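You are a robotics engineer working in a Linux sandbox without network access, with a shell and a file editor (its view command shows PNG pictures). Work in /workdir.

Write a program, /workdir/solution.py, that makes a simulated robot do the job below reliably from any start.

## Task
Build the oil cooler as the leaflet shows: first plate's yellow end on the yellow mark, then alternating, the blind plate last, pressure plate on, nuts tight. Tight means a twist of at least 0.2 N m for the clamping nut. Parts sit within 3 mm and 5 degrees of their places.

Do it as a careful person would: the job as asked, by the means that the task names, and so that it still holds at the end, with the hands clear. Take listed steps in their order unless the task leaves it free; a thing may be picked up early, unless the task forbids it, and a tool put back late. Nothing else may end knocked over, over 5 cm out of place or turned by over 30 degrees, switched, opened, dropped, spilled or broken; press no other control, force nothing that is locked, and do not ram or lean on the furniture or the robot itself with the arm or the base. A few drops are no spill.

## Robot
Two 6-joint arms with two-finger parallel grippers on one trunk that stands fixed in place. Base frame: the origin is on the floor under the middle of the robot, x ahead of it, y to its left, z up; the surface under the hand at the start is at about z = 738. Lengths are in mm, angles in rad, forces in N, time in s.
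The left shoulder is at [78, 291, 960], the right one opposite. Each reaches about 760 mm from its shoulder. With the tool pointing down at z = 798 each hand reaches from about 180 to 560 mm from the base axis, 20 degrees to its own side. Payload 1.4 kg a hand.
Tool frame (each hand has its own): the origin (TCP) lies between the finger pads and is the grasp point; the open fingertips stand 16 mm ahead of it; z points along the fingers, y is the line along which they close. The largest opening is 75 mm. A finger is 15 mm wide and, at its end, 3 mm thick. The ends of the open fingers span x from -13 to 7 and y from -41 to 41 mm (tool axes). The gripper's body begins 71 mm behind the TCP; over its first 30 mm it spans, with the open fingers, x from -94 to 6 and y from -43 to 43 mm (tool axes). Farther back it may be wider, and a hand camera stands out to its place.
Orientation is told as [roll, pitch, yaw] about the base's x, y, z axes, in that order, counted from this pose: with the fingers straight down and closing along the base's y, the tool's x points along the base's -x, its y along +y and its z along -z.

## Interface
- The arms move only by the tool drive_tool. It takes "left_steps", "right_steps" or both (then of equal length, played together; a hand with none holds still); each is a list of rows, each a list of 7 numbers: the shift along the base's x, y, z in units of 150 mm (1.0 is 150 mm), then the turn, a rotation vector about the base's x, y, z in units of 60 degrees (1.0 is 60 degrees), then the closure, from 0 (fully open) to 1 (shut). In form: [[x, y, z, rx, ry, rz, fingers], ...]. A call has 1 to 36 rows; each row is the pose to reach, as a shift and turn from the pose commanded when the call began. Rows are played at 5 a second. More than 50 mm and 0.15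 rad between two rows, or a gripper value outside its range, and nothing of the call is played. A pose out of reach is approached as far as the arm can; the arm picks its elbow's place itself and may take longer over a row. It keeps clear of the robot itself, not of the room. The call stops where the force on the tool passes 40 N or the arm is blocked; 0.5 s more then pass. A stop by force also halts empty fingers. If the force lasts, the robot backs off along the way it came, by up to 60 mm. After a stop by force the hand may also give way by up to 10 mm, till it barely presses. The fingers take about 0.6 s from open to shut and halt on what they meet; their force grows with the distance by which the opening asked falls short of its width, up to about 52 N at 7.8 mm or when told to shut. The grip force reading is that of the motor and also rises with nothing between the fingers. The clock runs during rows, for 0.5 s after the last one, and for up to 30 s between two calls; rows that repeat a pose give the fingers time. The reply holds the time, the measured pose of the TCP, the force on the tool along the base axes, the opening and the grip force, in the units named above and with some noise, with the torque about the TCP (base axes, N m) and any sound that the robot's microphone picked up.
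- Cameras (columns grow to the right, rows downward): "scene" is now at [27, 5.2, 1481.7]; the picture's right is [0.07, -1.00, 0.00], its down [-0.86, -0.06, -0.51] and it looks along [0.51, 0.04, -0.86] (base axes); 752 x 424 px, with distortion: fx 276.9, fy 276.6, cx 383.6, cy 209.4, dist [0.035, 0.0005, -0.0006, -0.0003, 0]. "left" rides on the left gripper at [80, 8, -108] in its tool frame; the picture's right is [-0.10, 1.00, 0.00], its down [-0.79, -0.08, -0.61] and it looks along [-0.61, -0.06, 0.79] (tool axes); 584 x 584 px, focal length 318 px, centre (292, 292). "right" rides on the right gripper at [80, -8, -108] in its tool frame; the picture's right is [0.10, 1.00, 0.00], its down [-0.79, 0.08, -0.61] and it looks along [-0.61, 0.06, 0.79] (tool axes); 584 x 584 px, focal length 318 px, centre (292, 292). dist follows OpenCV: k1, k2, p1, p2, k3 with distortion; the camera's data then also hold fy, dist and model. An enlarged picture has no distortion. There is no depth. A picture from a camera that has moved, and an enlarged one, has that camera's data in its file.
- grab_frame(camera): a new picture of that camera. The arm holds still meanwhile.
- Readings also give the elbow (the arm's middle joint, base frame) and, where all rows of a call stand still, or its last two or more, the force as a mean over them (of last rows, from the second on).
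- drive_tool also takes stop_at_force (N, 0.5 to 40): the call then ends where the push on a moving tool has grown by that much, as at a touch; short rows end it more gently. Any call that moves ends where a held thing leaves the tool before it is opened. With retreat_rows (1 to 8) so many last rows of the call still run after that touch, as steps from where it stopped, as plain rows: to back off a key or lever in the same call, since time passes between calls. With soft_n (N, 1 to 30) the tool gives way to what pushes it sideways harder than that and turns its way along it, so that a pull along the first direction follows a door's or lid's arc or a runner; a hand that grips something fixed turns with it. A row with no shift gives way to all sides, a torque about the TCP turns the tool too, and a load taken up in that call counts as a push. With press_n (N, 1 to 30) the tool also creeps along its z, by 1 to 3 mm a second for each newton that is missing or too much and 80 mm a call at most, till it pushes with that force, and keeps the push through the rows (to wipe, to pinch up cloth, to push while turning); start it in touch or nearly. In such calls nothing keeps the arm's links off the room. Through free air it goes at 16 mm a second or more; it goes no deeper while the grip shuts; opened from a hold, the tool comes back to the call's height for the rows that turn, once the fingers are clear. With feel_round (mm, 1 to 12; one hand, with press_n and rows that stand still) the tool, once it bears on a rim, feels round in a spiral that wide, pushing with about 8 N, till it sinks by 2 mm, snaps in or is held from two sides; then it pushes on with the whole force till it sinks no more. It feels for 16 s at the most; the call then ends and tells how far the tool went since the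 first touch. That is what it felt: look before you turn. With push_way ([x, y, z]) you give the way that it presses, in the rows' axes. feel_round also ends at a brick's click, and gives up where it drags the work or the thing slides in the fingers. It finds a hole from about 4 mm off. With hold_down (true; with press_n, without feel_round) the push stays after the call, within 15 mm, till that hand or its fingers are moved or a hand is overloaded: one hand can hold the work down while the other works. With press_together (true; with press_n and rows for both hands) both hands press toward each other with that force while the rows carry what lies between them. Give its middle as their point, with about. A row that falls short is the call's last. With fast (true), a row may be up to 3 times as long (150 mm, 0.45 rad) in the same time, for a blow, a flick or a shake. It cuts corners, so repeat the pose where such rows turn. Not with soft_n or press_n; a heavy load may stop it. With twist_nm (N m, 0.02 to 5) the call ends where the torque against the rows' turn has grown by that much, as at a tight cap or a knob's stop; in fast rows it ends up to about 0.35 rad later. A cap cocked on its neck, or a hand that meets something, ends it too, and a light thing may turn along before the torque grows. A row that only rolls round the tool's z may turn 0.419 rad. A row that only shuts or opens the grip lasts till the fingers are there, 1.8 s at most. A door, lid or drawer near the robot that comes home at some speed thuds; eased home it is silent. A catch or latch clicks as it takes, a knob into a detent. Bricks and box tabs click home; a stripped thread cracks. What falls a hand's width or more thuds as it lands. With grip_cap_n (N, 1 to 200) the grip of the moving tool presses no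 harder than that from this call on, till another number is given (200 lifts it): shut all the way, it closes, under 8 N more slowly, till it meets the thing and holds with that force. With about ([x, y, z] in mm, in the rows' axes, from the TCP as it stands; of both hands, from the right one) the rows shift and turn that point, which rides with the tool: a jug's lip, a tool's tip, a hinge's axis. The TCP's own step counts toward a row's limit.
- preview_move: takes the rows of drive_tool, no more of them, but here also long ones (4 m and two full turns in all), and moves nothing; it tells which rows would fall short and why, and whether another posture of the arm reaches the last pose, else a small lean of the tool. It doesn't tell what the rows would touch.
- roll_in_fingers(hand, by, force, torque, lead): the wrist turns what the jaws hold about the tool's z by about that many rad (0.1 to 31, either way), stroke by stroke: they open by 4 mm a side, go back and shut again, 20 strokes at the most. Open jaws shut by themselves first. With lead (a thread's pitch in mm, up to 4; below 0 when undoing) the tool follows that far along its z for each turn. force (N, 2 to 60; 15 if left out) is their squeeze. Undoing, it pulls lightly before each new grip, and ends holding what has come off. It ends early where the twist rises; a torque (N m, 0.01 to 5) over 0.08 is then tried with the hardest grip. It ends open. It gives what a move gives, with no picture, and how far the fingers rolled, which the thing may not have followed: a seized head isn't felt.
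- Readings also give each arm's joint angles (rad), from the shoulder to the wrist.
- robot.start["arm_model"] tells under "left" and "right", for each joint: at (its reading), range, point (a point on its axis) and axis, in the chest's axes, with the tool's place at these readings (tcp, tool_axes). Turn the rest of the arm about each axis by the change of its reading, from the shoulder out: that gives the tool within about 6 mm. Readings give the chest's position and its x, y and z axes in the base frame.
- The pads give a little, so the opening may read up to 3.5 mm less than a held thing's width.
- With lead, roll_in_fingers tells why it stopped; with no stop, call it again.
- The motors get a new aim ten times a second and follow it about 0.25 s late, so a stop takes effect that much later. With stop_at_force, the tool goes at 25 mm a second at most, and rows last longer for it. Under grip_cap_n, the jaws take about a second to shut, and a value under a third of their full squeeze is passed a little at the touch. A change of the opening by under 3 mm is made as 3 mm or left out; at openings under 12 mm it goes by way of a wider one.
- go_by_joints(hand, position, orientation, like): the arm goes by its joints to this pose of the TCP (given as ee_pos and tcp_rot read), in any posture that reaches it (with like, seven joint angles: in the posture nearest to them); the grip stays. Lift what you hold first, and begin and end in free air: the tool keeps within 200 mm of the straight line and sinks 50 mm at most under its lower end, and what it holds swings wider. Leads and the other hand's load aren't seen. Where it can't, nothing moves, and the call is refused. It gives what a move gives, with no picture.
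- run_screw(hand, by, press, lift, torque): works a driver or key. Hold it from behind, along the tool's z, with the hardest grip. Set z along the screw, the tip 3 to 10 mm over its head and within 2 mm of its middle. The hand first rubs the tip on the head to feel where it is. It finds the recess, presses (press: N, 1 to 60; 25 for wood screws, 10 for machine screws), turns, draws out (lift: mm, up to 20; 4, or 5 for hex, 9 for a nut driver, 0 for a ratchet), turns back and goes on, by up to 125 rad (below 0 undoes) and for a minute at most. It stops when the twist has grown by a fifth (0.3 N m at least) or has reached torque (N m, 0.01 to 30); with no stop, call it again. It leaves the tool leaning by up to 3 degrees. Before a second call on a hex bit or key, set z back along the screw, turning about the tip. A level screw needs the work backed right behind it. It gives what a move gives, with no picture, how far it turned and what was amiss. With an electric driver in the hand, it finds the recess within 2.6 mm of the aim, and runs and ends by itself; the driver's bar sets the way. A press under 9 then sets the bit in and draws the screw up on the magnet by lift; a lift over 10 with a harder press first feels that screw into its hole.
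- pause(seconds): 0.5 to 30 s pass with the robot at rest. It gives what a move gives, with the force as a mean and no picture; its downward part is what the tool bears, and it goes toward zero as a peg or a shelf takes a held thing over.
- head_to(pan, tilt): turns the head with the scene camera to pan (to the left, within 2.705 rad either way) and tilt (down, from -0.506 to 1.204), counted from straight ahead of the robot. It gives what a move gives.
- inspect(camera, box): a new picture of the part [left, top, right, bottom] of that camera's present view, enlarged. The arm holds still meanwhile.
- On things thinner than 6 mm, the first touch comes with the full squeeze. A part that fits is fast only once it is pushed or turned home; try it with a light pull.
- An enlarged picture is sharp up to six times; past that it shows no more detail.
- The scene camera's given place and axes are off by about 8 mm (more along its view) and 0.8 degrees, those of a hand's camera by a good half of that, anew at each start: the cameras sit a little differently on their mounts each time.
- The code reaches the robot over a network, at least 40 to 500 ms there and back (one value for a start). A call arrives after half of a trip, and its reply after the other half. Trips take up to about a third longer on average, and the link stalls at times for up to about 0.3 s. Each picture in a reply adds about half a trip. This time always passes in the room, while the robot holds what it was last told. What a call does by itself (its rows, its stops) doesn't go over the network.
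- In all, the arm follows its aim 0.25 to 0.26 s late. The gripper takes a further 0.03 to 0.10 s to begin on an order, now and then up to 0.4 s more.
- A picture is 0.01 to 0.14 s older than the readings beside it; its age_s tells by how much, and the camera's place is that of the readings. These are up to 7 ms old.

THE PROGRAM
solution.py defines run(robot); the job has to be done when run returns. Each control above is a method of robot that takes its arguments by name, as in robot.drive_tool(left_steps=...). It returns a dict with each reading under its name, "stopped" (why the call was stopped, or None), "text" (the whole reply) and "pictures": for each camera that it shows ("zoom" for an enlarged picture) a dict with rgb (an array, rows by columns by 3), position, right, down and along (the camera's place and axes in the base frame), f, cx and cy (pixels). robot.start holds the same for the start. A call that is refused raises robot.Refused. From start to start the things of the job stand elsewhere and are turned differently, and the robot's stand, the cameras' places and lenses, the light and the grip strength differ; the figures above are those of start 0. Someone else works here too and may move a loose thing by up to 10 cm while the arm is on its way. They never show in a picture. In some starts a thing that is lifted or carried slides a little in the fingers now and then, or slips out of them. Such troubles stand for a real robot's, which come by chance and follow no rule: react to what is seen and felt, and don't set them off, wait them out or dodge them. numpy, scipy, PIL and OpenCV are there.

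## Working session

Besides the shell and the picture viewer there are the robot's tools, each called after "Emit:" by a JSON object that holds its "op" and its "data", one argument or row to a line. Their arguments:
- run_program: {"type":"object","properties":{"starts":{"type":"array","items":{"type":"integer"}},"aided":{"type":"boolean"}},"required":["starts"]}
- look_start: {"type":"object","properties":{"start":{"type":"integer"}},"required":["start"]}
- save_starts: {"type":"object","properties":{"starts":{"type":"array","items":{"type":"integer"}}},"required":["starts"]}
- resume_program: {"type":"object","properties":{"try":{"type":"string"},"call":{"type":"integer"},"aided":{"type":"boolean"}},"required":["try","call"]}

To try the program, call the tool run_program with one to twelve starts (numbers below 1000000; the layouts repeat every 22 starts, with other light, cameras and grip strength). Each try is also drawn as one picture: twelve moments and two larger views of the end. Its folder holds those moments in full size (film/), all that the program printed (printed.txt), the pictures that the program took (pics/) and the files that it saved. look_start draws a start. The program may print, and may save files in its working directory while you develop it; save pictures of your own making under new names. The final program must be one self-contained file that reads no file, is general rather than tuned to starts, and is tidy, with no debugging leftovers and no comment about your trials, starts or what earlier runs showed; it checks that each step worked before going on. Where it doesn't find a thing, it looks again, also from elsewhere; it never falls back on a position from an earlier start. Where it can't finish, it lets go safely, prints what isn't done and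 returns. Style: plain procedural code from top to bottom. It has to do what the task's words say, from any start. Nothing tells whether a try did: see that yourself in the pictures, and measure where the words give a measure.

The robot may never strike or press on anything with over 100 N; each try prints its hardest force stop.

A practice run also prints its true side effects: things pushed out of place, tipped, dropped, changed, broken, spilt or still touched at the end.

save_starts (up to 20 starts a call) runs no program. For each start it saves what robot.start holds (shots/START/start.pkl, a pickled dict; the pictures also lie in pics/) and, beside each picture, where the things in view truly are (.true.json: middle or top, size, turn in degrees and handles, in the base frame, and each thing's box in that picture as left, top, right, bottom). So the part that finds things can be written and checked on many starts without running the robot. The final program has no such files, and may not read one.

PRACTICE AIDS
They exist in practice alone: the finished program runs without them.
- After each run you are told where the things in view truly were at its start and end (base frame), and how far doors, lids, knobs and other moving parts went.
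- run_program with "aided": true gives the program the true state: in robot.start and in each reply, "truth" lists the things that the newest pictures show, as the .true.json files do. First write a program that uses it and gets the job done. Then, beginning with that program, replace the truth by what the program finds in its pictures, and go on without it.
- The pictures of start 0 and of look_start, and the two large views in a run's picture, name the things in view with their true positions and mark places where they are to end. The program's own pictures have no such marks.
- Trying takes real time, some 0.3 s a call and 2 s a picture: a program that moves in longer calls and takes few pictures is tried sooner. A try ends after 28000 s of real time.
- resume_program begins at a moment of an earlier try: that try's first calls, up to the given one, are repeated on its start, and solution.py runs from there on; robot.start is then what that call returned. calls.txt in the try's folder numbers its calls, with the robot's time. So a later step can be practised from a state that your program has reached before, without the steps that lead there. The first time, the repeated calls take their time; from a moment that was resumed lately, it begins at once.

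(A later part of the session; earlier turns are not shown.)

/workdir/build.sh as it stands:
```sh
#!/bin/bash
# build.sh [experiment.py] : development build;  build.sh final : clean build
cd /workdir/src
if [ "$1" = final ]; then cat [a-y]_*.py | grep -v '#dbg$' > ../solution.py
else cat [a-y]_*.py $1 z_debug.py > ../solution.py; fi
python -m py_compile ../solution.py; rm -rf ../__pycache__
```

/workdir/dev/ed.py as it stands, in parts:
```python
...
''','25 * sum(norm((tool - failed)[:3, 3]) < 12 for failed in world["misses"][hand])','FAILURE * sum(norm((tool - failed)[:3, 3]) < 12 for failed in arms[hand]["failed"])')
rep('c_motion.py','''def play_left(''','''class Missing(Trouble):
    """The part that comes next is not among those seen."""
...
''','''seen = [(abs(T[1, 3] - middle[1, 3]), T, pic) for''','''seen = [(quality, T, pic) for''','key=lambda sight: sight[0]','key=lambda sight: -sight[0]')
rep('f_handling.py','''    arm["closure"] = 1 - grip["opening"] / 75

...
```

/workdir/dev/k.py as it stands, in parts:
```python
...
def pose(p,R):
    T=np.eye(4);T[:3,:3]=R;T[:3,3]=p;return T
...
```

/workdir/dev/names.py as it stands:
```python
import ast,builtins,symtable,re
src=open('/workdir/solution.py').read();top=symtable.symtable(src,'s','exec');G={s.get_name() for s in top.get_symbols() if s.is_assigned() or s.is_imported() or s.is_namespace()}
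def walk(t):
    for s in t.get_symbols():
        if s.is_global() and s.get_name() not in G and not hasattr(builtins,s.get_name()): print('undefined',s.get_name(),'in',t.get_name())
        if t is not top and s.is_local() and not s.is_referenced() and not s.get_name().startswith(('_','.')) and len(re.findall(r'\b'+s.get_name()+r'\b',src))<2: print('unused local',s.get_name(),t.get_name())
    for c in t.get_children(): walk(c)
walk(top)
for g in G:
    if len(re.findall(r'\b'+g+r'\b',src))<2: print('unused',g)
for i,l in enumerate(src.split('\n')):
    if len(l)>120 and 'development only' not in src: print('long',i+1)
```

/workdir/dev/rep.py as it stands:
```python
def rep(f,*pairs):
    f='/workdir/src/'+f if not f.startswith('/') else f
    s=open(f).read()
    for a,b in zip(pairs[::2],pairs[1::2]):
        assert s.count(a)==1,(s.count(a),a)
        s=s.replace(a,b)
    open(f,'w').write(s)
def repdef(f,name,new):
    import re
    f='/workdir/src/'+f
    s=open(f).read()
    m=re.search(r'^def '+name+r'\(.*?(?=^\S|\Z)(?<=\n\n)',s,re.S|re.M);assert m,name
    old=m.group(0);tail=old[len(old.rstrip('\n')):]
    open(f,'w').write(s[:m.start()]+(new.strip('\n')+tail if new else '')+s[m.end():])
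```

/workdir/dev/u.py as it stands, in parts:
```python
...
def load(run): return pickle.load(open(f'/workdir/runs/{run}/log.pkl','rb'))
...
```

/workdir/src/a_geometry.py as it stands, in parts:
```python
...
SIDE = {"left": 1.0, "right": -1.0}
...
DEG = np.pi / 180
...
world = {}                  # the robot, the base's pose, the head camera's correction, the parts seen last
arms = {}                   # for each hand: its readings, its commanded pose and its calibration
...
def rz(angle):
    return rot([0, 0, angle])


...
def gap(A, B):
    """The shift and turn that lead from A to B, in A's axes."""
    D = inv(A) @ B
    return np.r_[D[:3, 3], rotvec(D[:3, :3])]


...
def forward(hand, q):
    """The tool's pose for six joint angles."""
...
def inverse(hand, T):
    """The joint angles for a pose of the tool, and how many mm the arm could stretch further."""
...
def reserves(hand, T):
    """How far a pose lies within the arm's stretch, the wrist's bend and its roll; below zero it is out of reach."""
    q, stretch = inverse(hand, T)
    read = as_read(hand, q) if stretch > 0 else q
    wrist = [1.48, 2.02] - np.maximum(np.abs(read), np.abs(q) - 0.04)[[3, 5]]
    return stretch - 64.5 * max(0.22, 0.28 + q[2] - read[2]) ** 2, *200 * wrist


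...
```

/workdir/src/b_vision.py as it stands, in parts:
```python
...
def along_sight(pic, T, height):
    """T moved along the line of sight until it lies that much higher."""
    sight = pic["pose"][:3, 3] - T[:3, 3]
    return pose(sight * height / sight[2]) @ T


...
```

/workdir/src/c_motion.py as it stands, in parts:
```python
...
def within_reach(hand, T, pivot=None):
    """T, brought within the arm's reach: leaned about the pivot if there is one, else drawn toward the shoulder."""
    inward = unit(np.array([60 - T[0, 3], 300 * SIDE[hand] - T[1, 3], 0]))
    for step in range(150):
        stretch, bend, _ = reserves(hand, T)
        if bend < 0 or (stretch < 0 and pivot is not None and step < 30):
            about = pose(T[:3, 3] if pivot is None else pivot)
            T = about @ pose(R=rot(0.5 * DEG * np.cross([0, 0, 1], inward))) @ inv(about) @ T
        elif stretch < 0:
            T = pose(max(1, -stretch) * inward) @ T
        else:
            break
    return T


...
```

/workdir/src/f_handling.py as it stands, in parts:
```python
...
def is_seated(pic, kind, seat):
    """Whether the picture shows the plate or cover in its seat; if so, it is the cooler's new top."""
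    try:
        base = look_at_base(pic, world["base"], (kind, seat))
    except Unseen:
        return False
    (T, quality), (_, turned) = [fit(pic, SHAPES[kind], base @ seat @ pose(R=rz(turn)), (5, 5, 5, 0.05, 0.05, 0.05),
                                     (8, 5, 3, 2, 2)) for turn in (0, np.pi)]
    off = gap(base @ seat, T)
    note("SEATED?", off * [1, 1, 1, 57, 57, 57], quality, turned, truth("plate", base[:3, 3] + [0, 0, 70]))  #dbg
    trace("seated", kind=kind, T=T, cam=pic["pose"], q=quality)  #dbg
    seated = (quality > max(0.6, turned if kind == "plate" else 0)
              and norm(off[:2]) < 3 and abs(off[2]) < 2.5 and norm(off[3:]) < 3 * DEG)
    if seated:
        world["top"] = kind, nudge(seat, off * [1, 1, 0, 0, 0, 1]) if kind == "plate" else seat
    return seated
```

View /workdir/runs/038_start104/film.png

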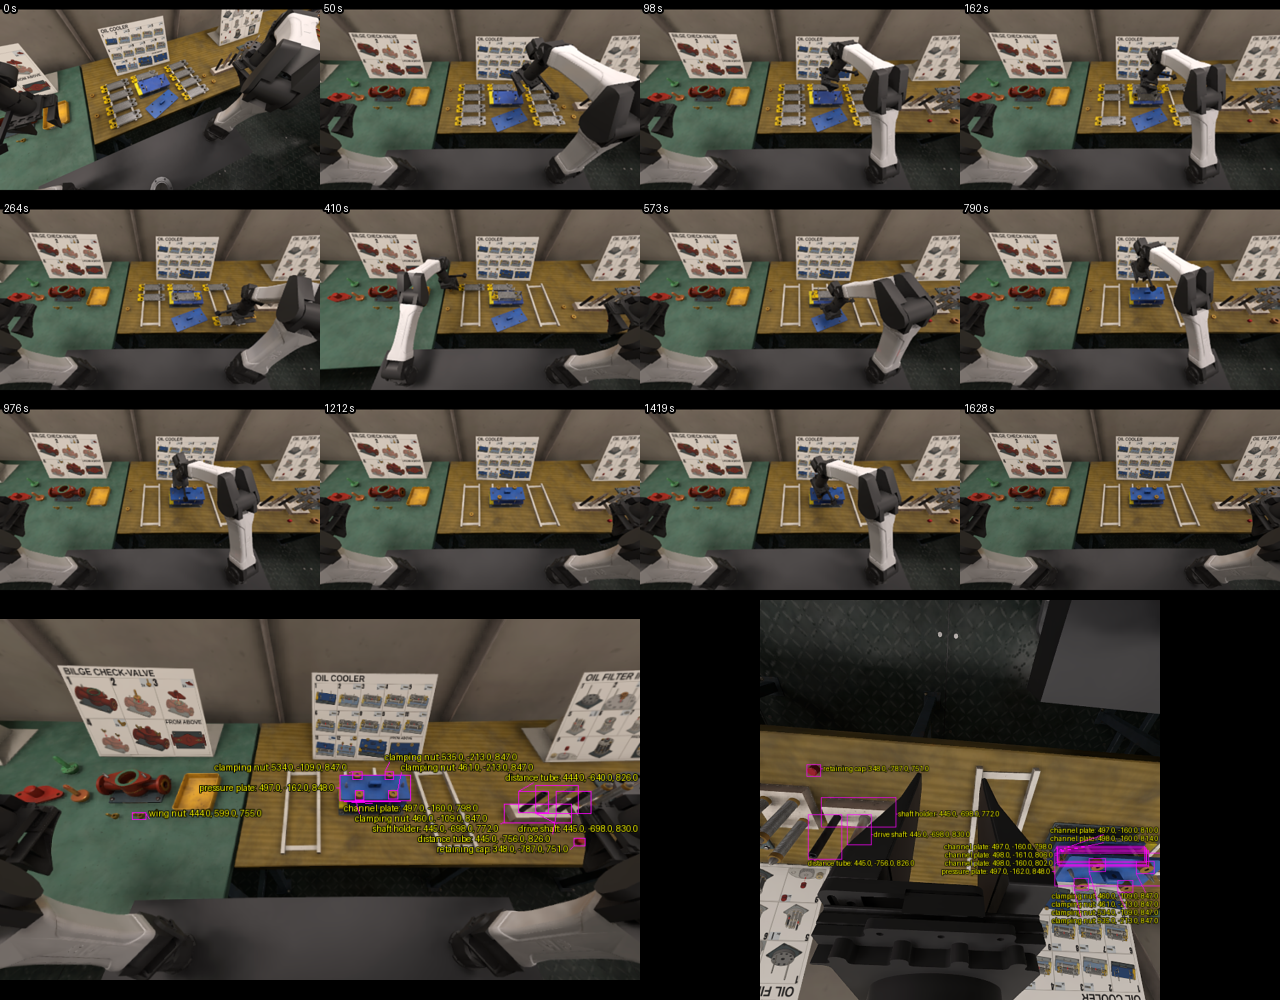

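```bash
cd /workdir/dev && cat > ed13.py <<'EOF'
from rep import *
rep('c_motion.py','''        stretch, bend, _ = reserves(hand, T)
''','''        stretch, bend, roll = reserves(hand, T)
''','''            T = pose(max(1, -stretch) * inward) @ T
''','''            T = pose(max(1, -stretch) * inward) @ T
        elif roll < -2:
            T = T @ pose(R=rz(0.5 * DEG * SIDE[hand] * np.sign(inverse(hand, T)[0][5])))
''')
rep('f_handling.py','''    off = gap(base @ seat, T)
''','''    higher, distance = gap(base @ seat, T)[2], norm((pic["pose"] - T)[:3, 3])
    off = gap(base @ seat, along_sight(pic, T, -higher))
''','''off * [1, 1, 1, 57, 57, 57], quality, turned''','''off * [1, 1, 0, 57, 57, 57] + [0, 0, higher, 0, 0, 0], quality, turned''',
'abs(off[2]) < 2.5 and','abs(higher) < 2 + distance / 300 and')
EOF
python ed13.py; cat > t97.py <<'EOF'
exec(open('w.py').read())
w,a,k=pickle.load(open('/workdir/runs/038_start104/state_9.pkl','rb'));world.update(w);arms.update(a)
for h in SIDE:
  for r in (2.15,-2.15):
    T=forward(h,[.4,.85,.87,1.3,1.8,r]);U=within_reach(h,T);print(np.array(reserves(h,T)),np.array(reserves(h,U)),gap(T,U))
EOF
python t97.py; cat t65.py | head -40; cat e15.py
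```

```text
[ 20.47  36.84 -33.44] [14.68 29.85 -0.68] [ 0.    0.    0.   -0.   -0.    0.16]
[ 20.47  36.84 -18.56] [17.43 33.31 -0.29] [ 0.    0.    0.   -0.    0.   -0.09]
[ 17.92  27.12 -27.6 ] [12.71 20.35 -0.27] [ 0.   -0.    0.    0.   -0.   -0.13]
[ 17.92  27.12 -24.4 ] [13.61 21.61 -0.69] [ 0.   -0.    0.    0.   -0.    0.11]
from w import *
done=set()
for f in sorted(glob.glob('/workdir/runs/03*/state_1.pkl'))[::-1]:
    s=int(f.split('start')[1].split('/')[0])
    if s%22 in done or (len(sys.argv)>1 and s%2!=int(sys.argv[1])): continue
    done.add(s%22)
    W,A,_=pickle.load(open(f,'rb'));world.update(W);arms.update(A)
    if 'rests' not in W: continue
    world['rests']['plate']=[raised(levelled(T), world["table"] + PLATE_ON_RAILS - T[2, 3]) for T in W['rests']['plate']]
    steps=[('plate',k==8,[pose([0,0,4*k+2],rz(k*np.pi))]) for k in range(9)]+[('cover',False,[pose([0,0,44],rz(a)) for a in (0,np.pi)])]+[('nut',False,[pose([*u,60],rz(a*DEG)) for a in range(0,360,15)]) for u in sorted(STUDS,key=lambda u:u[1])]
    out=[];t0=time.time()
    for kind,blind,seats in steps:
        for i in range(3):
            try: part,hand,grip,rest=next_move(kind,[p for p in world['parts'][kind] if p['blind']==blind],seats)
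            except Trouble as e: out.append('FAIL');break
            if rest is not None:
                low=kind=='plate' and low_way(hand,grip,grip['hold'],raised(part['pose'],20),raised(rest,18 if kind=='plate' else 32),obstacles(part))
                out.append('%s>(%d,%s%d,%d,%s)'%(hand[0],spare_reach(hand,part['pose']@grip['hold']),'em'[int(grip['width']>40)],grip['lean'],norm(gap(part['pose'],rest)[3:])/DEG,len(low) if low else 'HIGH'));part['pose']=rest;continue
            out.append('%s%s'%(hand[0].upper(),grip['lean'] or ''))
            world['parts'][kind]=[p for p in world['parts'][kind] if p is not part]
            if kind!='nut':world['top']=kind,seats[0]
            break
    print(s,world['base'][:2,3].round(),' '.join(out),round(time.time()-t0),flush=True)

# practice only: lets parts fall during the lift, to exercise the recovery
_pick = pick
DROPS = dict(n=0, rng=None, studs=set())
def pick(hand, kind, part, grip):
    _pick(hand, kind, part, grip)
    rng = DROPS["rng"] = DROPS["rng"] or np.random.default_rng(int(abs(world["base"][0, 3]) * 1000))
    key = len(world["studs taken"]) if kind == "nut" else (kind, round(world["top"][1][2, 3]) if world["top"] else 0)
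    if key in DROPS["studs"]: return
    DROPS["studs"].add(key)
    if rng.random() > dict(nut=1, plate=0.25, cover=0.6)[kind]: return
    arm = arms[hand]; now = tool_pose(hand)
    follow(hand, between(now, within_reach(hand, raised(now, rng.uniform(30, 110)))))
    now = tool_pose(hand); arm["closure"] = max(0, 1 - (arm["opening"] + 5) / 75)
    follow(hand, [within_reach(hand, pose([*rng.normal(0, 8, 2), 25]) @ now)] * 2)
    set_fingers(hand, 0)
    raise Trouble("FORCED DROP " + kind)
def run_nut_down(stud): gap_under_nut(cooler_picture(), stud)
def tighten_nuts(attempt): pass
_survey = survey
def survey(by_hand=False):
    pics = _survey(by_hand); note("TRUE", truth("clamping nut"), [t for t in truth("plate") if t[2] > 1]); return pics
```

```bash
cd /workdir && ./build.sh final && cp solution.py dev/final_candidate.py && awk 'length>120' solution.py; python dev/names.py; ./build.sh ../dev/e15.py
```

```text
(no output)
```

Emit:
{"op": "run_program", "data": {
  "starts": [99,110,112,115,119,120,124,126],
  "aided": true
}}

```text
start 99: the program ran to its end; ended at 1069 s after 676 calls; force stops 0; side effects: none; picture: runs/039_start99/film.png
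truly, at the start (base frame, mm): channel plate middle [367.0, 207.0, 762.0], turned -89.0 degrees; channel plate middle [455.0, 209.0, 762.0], turned -89.0 degrees; channel plate middle [543.0, 210.0, 762.0], turned -89.0 degrees; channel plate middle [631.0, 212.0, 762.0], turned -89.0 degrees; channel plate middle [350.0, -260.0, 762.0], turned -85.0 degrees; channel plate middle [438.0, -252.0, 762.0], turned -85.0 degrees; channel plate middle [525.0, -244.0, 762.0], turned -85.0 degrees; channel plate middle [613.0, -236.0, 762.0], turned -85.0 degrees; blind plate middle [626.0, -9.0, 762.0], turned -94.0 degrees; pressure plate middle [371.0, -30.0, 763.0], turned -87.0 degrees; clamping nut middle [443.0, 350.0, 754.0], turned -2.0 degrees; clamping nut middle [584.0, 371.0, 754.0], turned -75.0 degrees; clamping nut middle [389.0, -396.0, 754.0], turned -75.0 degrees; clamping nut middle [594.0, -403.0, 754.0], turned -69.0 degrees; plate rest middle [482.0, -248.0, 753.0], turned -85.0 degrees; scrap tray middle [552.0, 583.0, 761.0], turned -90.0 degrees
truly, at the end (base frame, mm): channel plate middle [512.0, -13.0, 819.0], turned 90.0 degrees; channel plate middle [513.0, -13.0, 815.0], turned -90.0 degrees; channel plate middle [512.0, -12.0, 807.0], turned -90.0 degrees; channel plate middle [512.0, -11.0, 811.0], turned 90.0 degrees; channel plate middle [511.0, -12.0, 804.0], turned 90.0 degrees; channel plate middle [512.0, -11.0, 800.0], turned -90.0 degrees; channel plate middle [511.0, -11.0, 823.0], turned -90.0 degrees; pressure plate middle [511.0, -12.0, 850.0], turned -90.0 degrees; clamping nut middle [549.0, 40.0, 857.0], turned -37.0 degrees; clamping nut middle [475.0, 40.0, 857.0], turned -119.0 degrees; clamping nut middle [549.0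, -64.0, 857.0], turned 0.0 degrees; clamping nut middle [475.0, -64.0, 857.0], turned -22.0 degrees; distance tube middle [453.0, -491.0, 828.0], turned -90.0 degrees; drive shaft middle [453.0, -549.0, 832.0], turned -90.0 degrees; retaining cap middle [356.0, -636.0, 753.0], turned -90.0 degrees; distance tube middle [453.0, -607.0, 828.0], turned -90.0 degrees
Looking again: FORCED DROP plate.
Looking again: the right arm was stopped: stopped in row 5 (right hand): the held thing left the tool; the commanded pose is now the measured one.
Looking again: FORCED DROP plate.
Looking again: FORCED DROP nut.
Looking again: FORCED DROP nut.
Looking again: FORCED DROP nut.
Looking again: FORCED DROP nut.

start 110: the program ran to its end; ended at 1090 s after 619 calls; force stops 0; side effects: none; picture: runs/039_start110/film.png
truly, at the start (base frame, mm): channel plate middle [369.0, 332.0, 753.0], turned -91.0 degrees; channel plate middle [457.0, 331.0, 753.0], turned -91.0 degrees; channel plate middle [545.0, 330.0, 753.0], turned -91.0 degrees; channel plate middle [633.0, 328.0, 753.0], turned -91.0 degrees; channel plate middle [344.0, -184.0, 753.0], turned -87.0 degrees; channel plate middle [432.0, -180.0, 753.0], turned -87.0 degrees; channel plate middle [519.0, -176.0, 753.0], turned -87.0 degrees; channel plate middle [607.0, -172.0, 753.0], turned -87.0 degrees; blind plate middle [615.0, 84.0, 753.0], turned -89.0 degrees; pressure plate middle [360.0, 57.0, 754.0], turned -89.0 degrees; clamping nut middle [455.0, 468.0, 745.0], turned -85.0 degrees; clamping nut middle [505.0, 474.0, 745.0], turned -92.0 degrees; clamping nut middle [509.0, -356.0, 745.0], turned -89.0 degrees; clamping nut middle [584.0, -313.0, 745.0], turned -110.0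 degrees; distance tube middle [452.0, -403.0, 820.0], turned -90.0 degrees; drive shaft middle [453.0, -461.0, 824.0], turned -90.0 degrees
truly, at the end (base frame, mm): channel plate middle [507.0, 77.0, 799.0], turned -89.0 degrees; channel plate middle [506.0, 76.0, 791.0], turned -90.0 degrees; channel plate middle [507.0, 77.0, 795.0], turned 90.0 degrees; channel plate middle [507.0, 78.0, 807.0], turned -89.0 degrees; channel plate middle [506.0, 77.0, 811.0], turned 90.0 degrees; channel plate middle [507.0, 77.0, 803.0], turned 90.0 degrees; pressure plate middle [507.0, 76.0, 842.0], turned -90.0 degrees; clamping nut middle [544.0, 25.0, 849.0], turned -145.0 degrees; clamping nut middle [543.0, 129.0, 849.0], turned -121.0 degrees; clamping nut middle [470.0, 25.0, 849.0], turned -60.0 degrees; clamping nut middle [469.0, 129.0, 849.0], turned -63.0 degrees; retaining cap middle [356.0, -549.0, 745.0], turned -90.0 degrees; filter candle middle [426.0, -601.0, 809.0], turned -90.0 degrees; distance tube middle [453.0, -519.0, 820.0], turned -90.0 degrees; filter candle middle [426.0, -657.0, 809.0], turned -90.0 degrees; drive shaft middle [453.0, -461.0, 824.0], turned -90.0 degrees
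Looking again: FORCED DROP nut.
Looking again: FORCED DROP nut.
Looking again: FORCED DROP nut.
Looking again: FORCED DROP nut.

start 112: the program ran to its end; ended at 1941 s after 754 calls; force stops 0; side effects: none; picture: runs/039_start112/film.png
truly, at the start (base frame, mm): channel plate middle [374.0, 324.0, 760.0], turned -88.0 degrees; channel plate middle [462.0, 327.0, 760.0], turned -88.0 degrees; channel plate middle [550.0, 330.0, 760.0], turned -88.0 degrees; channel plate middle [638.0, 332.0, 760.0], turned -88.0 degrees; channel plate middle [393.0, -157.0, 760.0], turned -80.0 degrees; channel plate middle [480.0, -141.0, 760.0], turned -80.0 degrees; channel plate middle [566.0, -125.0, 760.0], turned -80.0 degrees; channel plate middle [653.0, -109.0, 760.0], turned -80.0 degrees; blind plate middle [647.0, 119.0, 760.0], turned -80.0 degrees; pressure plate middle [376.0, 81.0, 761.0], turned -85.0 degrees; clamping nut middle [433.0, 477.0, 752.0], turned 38.0 degrees; clamping nut middle [494.0, 499.0, 752.0], turned -89.0 degrees; clamping nut middle [414.0, -295.0, 752.0], turned -110.0 degrees; clamping nut middle [525.0, -319.0, 752.0], turned -86.0 degrees; distance tube middle [518.0, -377.0, 826.0], turned -85.0 degrees; drive shaft middle [523.0, -435.0, 831.0], turned -85.0 degrees
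truly, at the end (base frame, mm): channel plate middle [533.0, 105.0, 806.0], turned -85.0 degrees; channel plate middle [532.0, 104.0, 802.0], turned 95.0 degrees; channel plate middle [532.0, 104.0, 798.0], turned -85.0 degrees; channel plate middle [532.0, 105.0, 822.0], turned -85.0 degrees; channel plate middle [533.0, 105.0, 810.0], turned 95.0 degrees; channel plate middle [533.0, 105.0, 814.0], turned -85.0 degrees; channel plate middle [533.0, 104.0, 818.0], turned 95.0 degrees; channel plate middle [533.0, 105.0, 826.0], turned 95.0 degrees; blind plate middle [644.0, 184.0, 760.0], turned -80.0 degrees; pressure plate middle [376.0, 81.0, 761.0], turned -85.0 degrees; clamping nut middle [433.0, 477.0, 752.0], turned 38.0 degrees; clamping nut middle [494.0, 499.0, 752.0], turned -89.0 degrees; clamping nut middle [414.0, -295.0, 752.0], turned -110.0 degrees; clamping nut middle [525.0, -319.0, 752.0], turned -86.0 degrees; retaining cap middle [435.0, -532.0, 752.0], turned -85.0 degrees; bronze bush middle [440.0, -662.0, 759.0], turned -85.0 degrees
Looking again: the left arm was stopped: stopped in row 3 (left hand): the held thing left the tool; the commanded pose is now the measured one.
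Looking again: the left arm was stopped: stopped in row 6 (left hand): the held thing left the tool; the commanded pose is now the measured one.
Looking again: no plate was found that a hand can get at.
Looking again: no plate was found that a hand can get at.
Looking again: no plate was found that a hand can get at.
Looking again: no plate was found that a hand can get at.
Looking again: no plate was found that a hand can get at.
Looking again: no plate was found that a hand can get at.
Looking again: the fingers did not get down beside the plate.
Looking again: no plate was found that a hand can get at.
Looking again: no plate was found that a hand can get at.
Stopped: the step failed ten times. Not done: the blind plate, the pressure plate, nut 1, nut 2, nut 3, nut 4, tightening the nuts.

start 115: the program ran to its end; ended at 1313 s after 766 calls; force stops 0; side effects: none; picture: runs/039_start115/film.png
truly, at the start (base frame, mm): channel plate middle [375.0, 261.0, 762.0], turned -90.0 degrees; channel plate middle [463.0, 261.0, 762.0], turned -90.0 degrees; channel plate middle [551.0, 261.0, 762.0], turned -90.0 degrees; channel plate middle [639.0, 261.0, 762.0], turned -90.0 degrees; channel plate middle [393.0, -241.0, 762.0], turned -84.0 degrees; channel plate middle [481.0, -231.0, 762.0], turned -84.0 degrees; channel plate middle [568.0, -222.0, 762.0], turned -84.0 degrees; channel plate middle [656.0, -212.0, 762.0], turned -84.0 degrees; blind plate middle [657.0, 43.0, 762.0], turned -92.0 degrees; pressure plate middle [410.0, -1.0, 763.0], turned -84.0 degrees; clamping nut middle [425.0, 398.0, 754.0], turned -89.0 degrees; clamping nut middle [535.0, 411.0, 754.0], turned -70.0 degrees; clamping nut middle [453.0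, -398.0, 754.0], turned 126.0 degrees; clamping nut middle [566.0, -414.0, 754.0], turned -78.0 degrees; plate rest middle [525.0, -226.0, 753.0], turned -84.0 degrees; plate rest middle [507.0, 261.0, 753.0], turned -90.0 degrees
truly, at the end (base frame, mm): channel plate middle [535.0, 15.0, 808.0], turned -86.0 degrees; channel plate middle [535.0, 16.0, 804.0], turned 94.0 degrees; channel plate middle [534.0, 16.0, 800.0], turned -86.0 degrees; channel plate middle [535.0, 15.0, 824.0], turned -86.0 degrees; channel plate middle [534.0, 17.0, 816.0], turned -87.0 degrees; channel plate middle [534.0, 17.0, 812.0], turned 93.0 degrees; channel plate middle [535.0, 15.0, 820.0], turned 94.0 degrees; pressure plate middle [535.0, 16.0, 851.0], turned -86.0 degrees; clamping nut middle [568.0, 70.0, 858.0], turned -136.0 degrees; clamping nut middle [574.0, -34.0, 858.0], turned -108.0 degrees; clamping nut middle [494.0, 65.0, 858.0], turned 174.0 degrees; clamping nut middle [500.0, -38.0, 858.0], turned -13.0 degrees; retaining cap middle [420.0, -618.0, 754.0], turned -86.0 degrees; distance tube middle [508.0, -466.0, 829.0], turned -86.0 degrees; drive shaft middle [512.0, -524.0, 833.0], turned -86.0 degrees; distance tube middle [515.0, -582.0, 829.0], turned -86.0 degrees
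Looking again: FORCED DROP plate.
Looking again: FORCED DROP plate.
Looking again: FORCED DROP plate.
Looking again: FORCED DROP plate.
Looking again: the left arm was stopped: stopped in row 5 (left hand): the held thing left the tool; the commanded pose is now the measured one.
Looking again: the cover is not where it was.
Looking again: FORCED DROP nut.
Looking again: FORCED DROP nut.
Looking again: FORCED DROP nut.
Looking again: FORCED DROP nut.

start 119: the program ran to its end; ended at 1428 s after 862 calls; force stops 0; side effects: none; picture: runs/039_start119/film.png
truly, at the start (base frame, mm): channel plate middle [368.0, 287.0, 757.0], turned -82.0 degrees; channel plate middle [455.0, 300.0, 757.0], turned -82.0 degrees; channel plate middle [542.0, 313.0, 757.0], turned -82.0 degrees; channel plate middle [629.0, 326.0, 757.0], turned -82.0 degrees; channel plate middle [393.0, -190.0, 757.0], turned -90.0 degrees; channel plate middle [481.0, -189.0, 757.0], turned -90.0 degrees; channel plate middle [569.0, -189.0, 757.0], turned -90.0 degrees; channel plate middle [657.0, -188.0, 757.0], turned -90.0 degrees; blind plate middle [644.0, 70.0, 757.0], turned -73.0 degrees; pressure plate middle [393.0, 43.0, 758.0], turned -89.0 degrees; clamping nut middle [426.0, 425.0, 749.0], turned -91.0 degrees; clamping nut middle [469.0, 455.0, 749.0], turned -89.0 degrees; clamping nut middle [493.0, -326.0, 749.0], turned -66.0 degrees; clamping nut middle [557.0, -348.0, 749.0], turned -70.0 degrees; distance tube middle [505.0, -416.0, 823.0], turned -86.0 degrees; drive shaft middle [509.0, -473.0, 828.0], turned -86.0 degrees
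truly, at the end (base frame, mm): channel plate middle [525.0, 66.0, 803.0], turned -86.0 degrees; channel plate middle [525.0, 66.0, 795.0], turned -86.0 degrees; channel plate middle [525.0, 65.0, 799.0], turned 94.0 degrees; channel plate middle [526.0, 66.0, 819.0], turned -86.0 degrees; channel plate middle [524.0, 65.0, 811.0], turned -86.0 degrees; channel plate middle [525.0, 65.0, 815.0], turned 95.0 degrees; pressure plate middle [525.0, 66.0, 845.0], turned -86.0 degrees; clamping nut middle [565.0, 17.0, 852.0], turned -123.0 degrees; clamping nut middle [492.0, 12.0, 852.0], turned 73.0 degrees; clamping nut middle [557.0, 121.0, 852.0], turned -69.0 degrees; clamping nut middle [484.0, 115.0, 852.0], turned -15.0 degrees; retaining cap middle [419.0, -569.0, 749.0], turned -86.0 degrees; filter candle middle [492.0, -615.0, 813.0], turned -86.0 degrees; distance tube middle [513.0, -531.0, 823.0], turned -86.0 degrees; drive shaft middle [509.0, -473.0, 828.0], turned -86.0 degrees; bronze bush middle [423.0, -699.0, 756.0], turned -86.0 degrees
Looking again: FORCED DROP plate.
Looking again: FORCED DROP plate.
Looking again: FORCED DROP plate.
Looking again: FORCED DROP plate.
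Looking again: FORCED DROP plate.
Looking again: FORCED DROP nut.
Looking again: FORCED DROP nut.
Looking again: FORCED DROP nut.
Looking again: FORCED DROP nut.

start 120: the program ran to its end; ended at 1568 s after 876 calls; force stops 0; side effects: none; picture: runs/039_start120/film.png
truly, at the start (base frame, mm): channel plate middle [364.0, 341.0, 751.0], turned -83.0 degrees; channel plate middle [451.0, 353.0, 751.0], turned -83.0 degrees; channel plate middle [538.0, 364.0, 751.0], turned -83.0 degrees; channel plate middle [626.0, 375.0, 751.0], turned -83.0 degrees; channel plate middle [380.0, -140.0, 751.0], turned -84.0 degrees; channel plate middle [467.0, -130.0, 751.0], turned -84.0 degrees; channel plate middle [555.0, -120.0, 751.0], turned -84.0 degrees; channel plate middle [642.0, -111.0, 751.0], turned -84.0 degrees; blind plate middle [642.0, 105.0, 751.0], turned -93.0 degrees; pressure plate middle [371.0, 96.0, 752.0], turned -87.0 degrees; clamping nut middle [422.0, 499.0, 743.0], turned -106.0 degrees; clamping nut middle [489.0, 495.0, 743.0], turned -73.0 degrees; clamping nut middle [464.0, -293.0, 743.0], turned -151.0 degrees; clamping nut middle [529.0, -262.0, 743.0], turned -81.0 degrees; plate rest middle [511.0, -125.0, 742.0], turned -84.0 degrees; plate rest middle [495.0, 358.0, 742.0], turned -83.0 degrees
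truly, at the end (base frame, mm): channel plate middle [515.0, 130.0, 789.0], turned -85.0 degrees; channel plate middle [515.0, 131.0, 793.0], turned 95.0 degrees; pressure plate middle [514.0, 131.0, 839.0], turned -85.0 degrees; clamping nut middle [482.0, 77.0, 846.0], turned -85.0 degrees; clamping nut middle [556.0, 83.0, 846.0], turned -128.0 degrees; clamping nut middle [473.0, 180.0, 846.0], turned -71.0 degrees; clamping nut middle [547.0, 186.0, 846.0], turned -46.0 degrees; retaining cap middle [412.0, -504.0, 743.0], turned -85.0 degrees; bronze bush middle [416.0, -634.0, 750.0], turned -85.0 degrees; filter candle middle [485.0, -550.0, 807.0], turned -85.0 degrees; filter candle middle [489.0, -606.0, 807.0], turned -85.0 degrees; distance tube middle [506.0, -466.0, 817.0], turned -85.0 degrees; drive shaft middle [501.0, -408.0, 822.0], turned -85.0 degrees; distance tube middle [496.0, -351.0, 817.0], turned -85.0 degrees; filter candle middle [540.0, -546.0, 807.0], turned -85.0 degrees; filter candle middle [545.0, -602.0, 807.0], turned -85.0 degrees
Looking again: FORCED DROP plate.
Looking again: FORCED DROP plate.
Looking again: FORCED DROP cover.
Looking again: FORCED DROP nut.
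Looking again: FORCED DROP nut.
Looking again: FORCED DROP nut.
Looking again: FORCED DROP nut.

start 124: the program ran to its end; ended at 1150 s after 741 calls; force stops 0; side effects: none; picture: runs/039_start124/film.png
truly, at the start (base frame, mm): channel plate middle [363.0, 327.0, 762.0], turned -94.0 degrees; channel plate middle [451.0, 321.0, 762.0], turned -94.0 degrees; channel plate middle [539.0, 316.0, 762.0], turned -94.0 degrees; channel plate middle [627.0, 310.0, 762.0], turned -94.0 degrees; channel plate middle [351.0, -163.0, 762.0], turned -92.0 degrees; channel plate middle [439.0, -165.0, 762.0], turned -92.0 degrees; channel plate middle [527.0, -168.0, 762.0], turned -92.0 degrees; channel plate middle [615.0, -170.0, 762.0], turned -92.0 degrees; blind plate middle [627.0, 98.0, 762.0], turned -84.0 degrees; pressure plate middle [372.0, 89.0, 763.0], turned -85.0 degrees; clamping nut middle [376.0, 455.0, 754.0], turned -104.0 degrees; clamping nut middle [349.0, -310.0, 754.0], turned 154.0 degrees; clamping nut middle [556.0, -343.0, 754.0], turned -86.0 degrees; distance tube middle [465.0, -395.0, 828.0], turned -89.0 degrees; drive shaft middle [465.0, -453.0, 832.0], turned -89.0 degrees; distance tube middle [466.0, -511.0, 828.0], turned -89.0 degrees
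truly, at the end (base frame, mm): channel plate middle [517.0, 84.0, 807.0], turned -89.0 degrees; channel plate middle [515.0, 84.0, 803.0], turned 91.0 degrees; channel plate middle [516.0, 85.0, 800.0], turned -89.0 degrees; channel plate middle [515.0, 85.0, 811.0], turned 91.0 degrees; pressure plate middle [516.0, 84.0, 850.0], turned -89.0 degrees; clamping nut middle [554.0, 33.0, 857.0], turned 166.0 degrees; clamping nut middle [552.0, 137.0, 857.0], turned -130.0 degrees; clamping nut middle [478.0, 136.0, 857.0], turned -117.0 degrees; clamping nut middle [480.0, 32.0, 857.0], turned -55.0 degrees; retaining cap middle [369.0, -542.0, 753.0], turned -89.0 degrees; filter candle middle [439.0, -593.0, 817.0], turned -89.0 degrees; distance tube middle [466.0, -511.0, 828.0], turned -89.0 degrees; bronze bush middle [365.0, -672.0, 760.0], turned -89.0 degrees; filter candle middle [439.0, -649.0, 817.0], turned -89.0 degrees; drive shaft middle [465.0, -453.0, 832.0], turned -89.0 degrees; distance tube middle [465.0, -395.0, 828.0], turned -89.0 degrees
Looking again: FORCED DROP plate.
Looking again: FORCED DROP plate.
Looking again: FORCED DROP cover.
Looking again: FORCED DROP nut.
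Looking again: FORCED DROP nut.
Looking again: FORCED DROP nut.
Looking again: FORCED DROP nut.

start 126: the program ran to its end; ended at 1803 s after 930 calls; force stops 0; side effects: none; picture: runs/039_start126/film.png
truly, at the start (base frame, mm): channel plate middle [345.0, 70.0, 760.0], turned -89.0 degrees; channel plate middle [433.0, 71.0, 760.0], turned -89.0 degrees; channel plate middle [521.0, 72.0, 760.0], turned -89.0 degrees; channel plate middle [609.0, 73.0, 760.0], turned -89.0 degrees; channel plate middle [345.0, -414.0, 760.0], turned -87.0 degrees; channel plate middle [433.0, -409.0, 760.0], turned -87.0 degrees; channel plate middle [521.0, -404.0, 760.0], turned -87.0 degrees; channel plate middle [609.0, -400.0, 760.0], turned -87.0 degrees; blind plate middle [610.0, -136.0, 760.0], turned -91.0 degrees; pressure plate middle [358.0, -175.0, 761.0], turned 111.0 degrees; clamping nut middle [431.0, 224.0, 752.0], turned -9.0 degrees; clamping nut middle [589.0, 229.0, 752.0], turned -70.0 degrees; clamping nut middle [372.0, -580.0, 752.0], turned -147.0 degrees; clamping nut middle [443.0, -545.0, 752.0], turned -74.0 degrees; plate rest middle [477.0, -407.0, 751.0], turned -87.0 degrees; scrap tray middle [531.0, 434.0, 759.0], turned -90.0 degrees
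truly, at the end (base frame, mm): channel plate middle [498.0, -162.0, 805.0], turned -90.0 degrees; channel plate middle [498.0, -161.0, 798.0], turned -90.0 degrees; channel plate middle [498.0, -161.0, 813.0], turned -89.0 degrees; channel plate middle [497.0, -161.0, 809.0], turned 90.0 degrees; channel plate middle [497.0, -161.0, 801.0], turned 90.0 degrees; channel plate middle [498.0, -161.0, 817.0], turned 90.0 degrees; pressure plate middle [497.0, -160.0, 848.0], turned 91.0 degrees; clamping nut middle [460.0, -109.0, 855.0], turned -34.0 degrees; clamping nut middle [461.0, -213.0, 855.0], turned 43.0 degrees; clamping nut middle [534.0, -109.0, 855.0], turned -86.0 degrees; clamping nut middle [535.0, -213.0, 855.0], turned -44.0 degrees; distance tube middle [444.0, -640.0, 826.0], turned -90.0 degrees; drive shaft middle [444.0, -698.0, 830.0], turned -90.0 degrees; wing nut middle [444.0, 599.0, 755.0], turned -90.0 degrees; distance tube middle [445.0, -756.0, 826.0], turned -90.0 degrees; shaft holder middle [444.0, -698.0, 772.0], turned -90.0 degrees
Looking again: FORCED DROP plate.
Looking again: FORCED DROP plate.
Looking again: FORCED DROP plate.
Looking again: FORCED DROP plate.
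Looking again: FORCED DROP cover.
Looking again: FORCED DROP nut.
Looking again: FORCED DROP nut.
Looking again: the left arm was stopped: stopped in row 3 (left hand): the held thing left the tool; the commanded pose is now the measured one.
Looking again: FORCED DROP nut.
Looking again: the left arm was stopped: stopped in row 6 (left hand): the held thing left the tool; the commanded pose is now the measured one.
Looking again: the nut is not where it was.
Looking again: the nut is not where it was.
```

```bash
cd /workdir && ls && ls src dev | head -150 && wc -l src/*.py
```

```text
build.sh
dev
pics
runs
shots
solution.py
src
start0
dev:
a.png
all.png
b.png
bases.pkl
c.png
c.py
cal
cl.py
clutter.png
e1.py
e10.py
e11.py
e12.py
e13.py
e14.py
e15.py
e16.py
e2.py
e3.py
e4.py
e5.py
e6.py
e7.py
e8.py
e9.py
ear.sh
ed.py
ed10.py
ed11.py
ed12.py
ed13.py
ed2.py
ed3.py
ed4.py
ed5.py
ed6.py
ed7.py
ed8.py
ed9.py
exp1.py
exp2.py
exp3.py
exp4.py
exp5.py
final_candidate.py
geo.pkl
geo.py
h.py
k.py
kin.py
m.py
n.sh
names.py
nutset.py
o.txt
o0.txt
o1.txt
rep.py
show.py
slips.py
src_before_align
src_before_hover
src_before_low
src_before_nuts
st.py
sum.sh
surveyset.py
t1.pkl
t1.py
t10.py
t11.py
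t12.py
t13.py
t14.py
t15.py
t16.py
t17.py
t18.py
t19.py
t2.pkl
t2.py
t20.py
t21.py
t22.py
t23.py
t24.py
t25.py
t26.py
t27.py
t28.py
t29.py
t3.py
t30.py
t31.py
t32.py
t33.py
t34.py
t35.py
t36.py
t37.py
t38.py
t39.py
t4.py
t40.py
t41.py
t42.py
t43.py
t44.py
t45.py
t46.py
t47.py
t48.py
t49.py
t5.pkl
t5.py
t50.py
t51.py
t52.py
t53.py
t54.py
t55.py
t56.py
t57.py
t58.py
t59.py
t6.py
t60.py
t61.py
t62.py
t63.py
t64.py
t65.py
t66.py
t67.py
t68.py
t69.py
t7.pkl
t7.py
t70.py
t71.py
t72.py
t73.py
t74.py
t75.py
t76.py
t77.py
t78.py
t79.py
  184 src/a_geometry.py
  357 src/b_vision.py
  184 src/c_motion.py
  238 src/d_looking.py
  206 src/e_planning.py
  241 src/f_handling.py
  142 src/g_nuts.py
  119 src/h_job.py
   47 src/z_debug.py
 1718 total
```

```bash
cd /workdir && ls -d runs/039* tries/039* 2>/dev/null; find . -maxdepth 2 -name '039*'; cat dev/n.sh; cat build.sh
```

```text
runs/039_start110
runs/039_start112
runs/039_start115
runs/039_start119
runs/039_start120
runs/039_start124
runs/039_start126
runs/039_start99
./runs/039_start126
./runs/039_start115
./runs/039_start112
./runs/039_start110
./runs/039_start120
./runs/039_start124
./runs/039_start119
./runs/039_start99
#!/bin/bash
# n.sh RUN from to : notes between call numbers
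grep -E '^\[c' /workdir/runs/$1/notes.txt | awk -v a=$2 -v b=$3 '{n=substr($1,3)+0; if(n>=a&&n<=b)print}' | sed -E 's/  +/ /g' | cut -c1-${4:-200}
#!/bin/bash
# build.sh [experiment.py] : development build;  build.sh final : clean build
cd /workdir/src
if [ "$1" = final ]; then cat [a-y]_*.py | grep -v '#dbg$' > ../solution.py
else cat [a-y]_*.py $1 z_debug.py > ../solution.py; fi
python -m py_compile ../solution.py; rm -rf ../__pycache__
```

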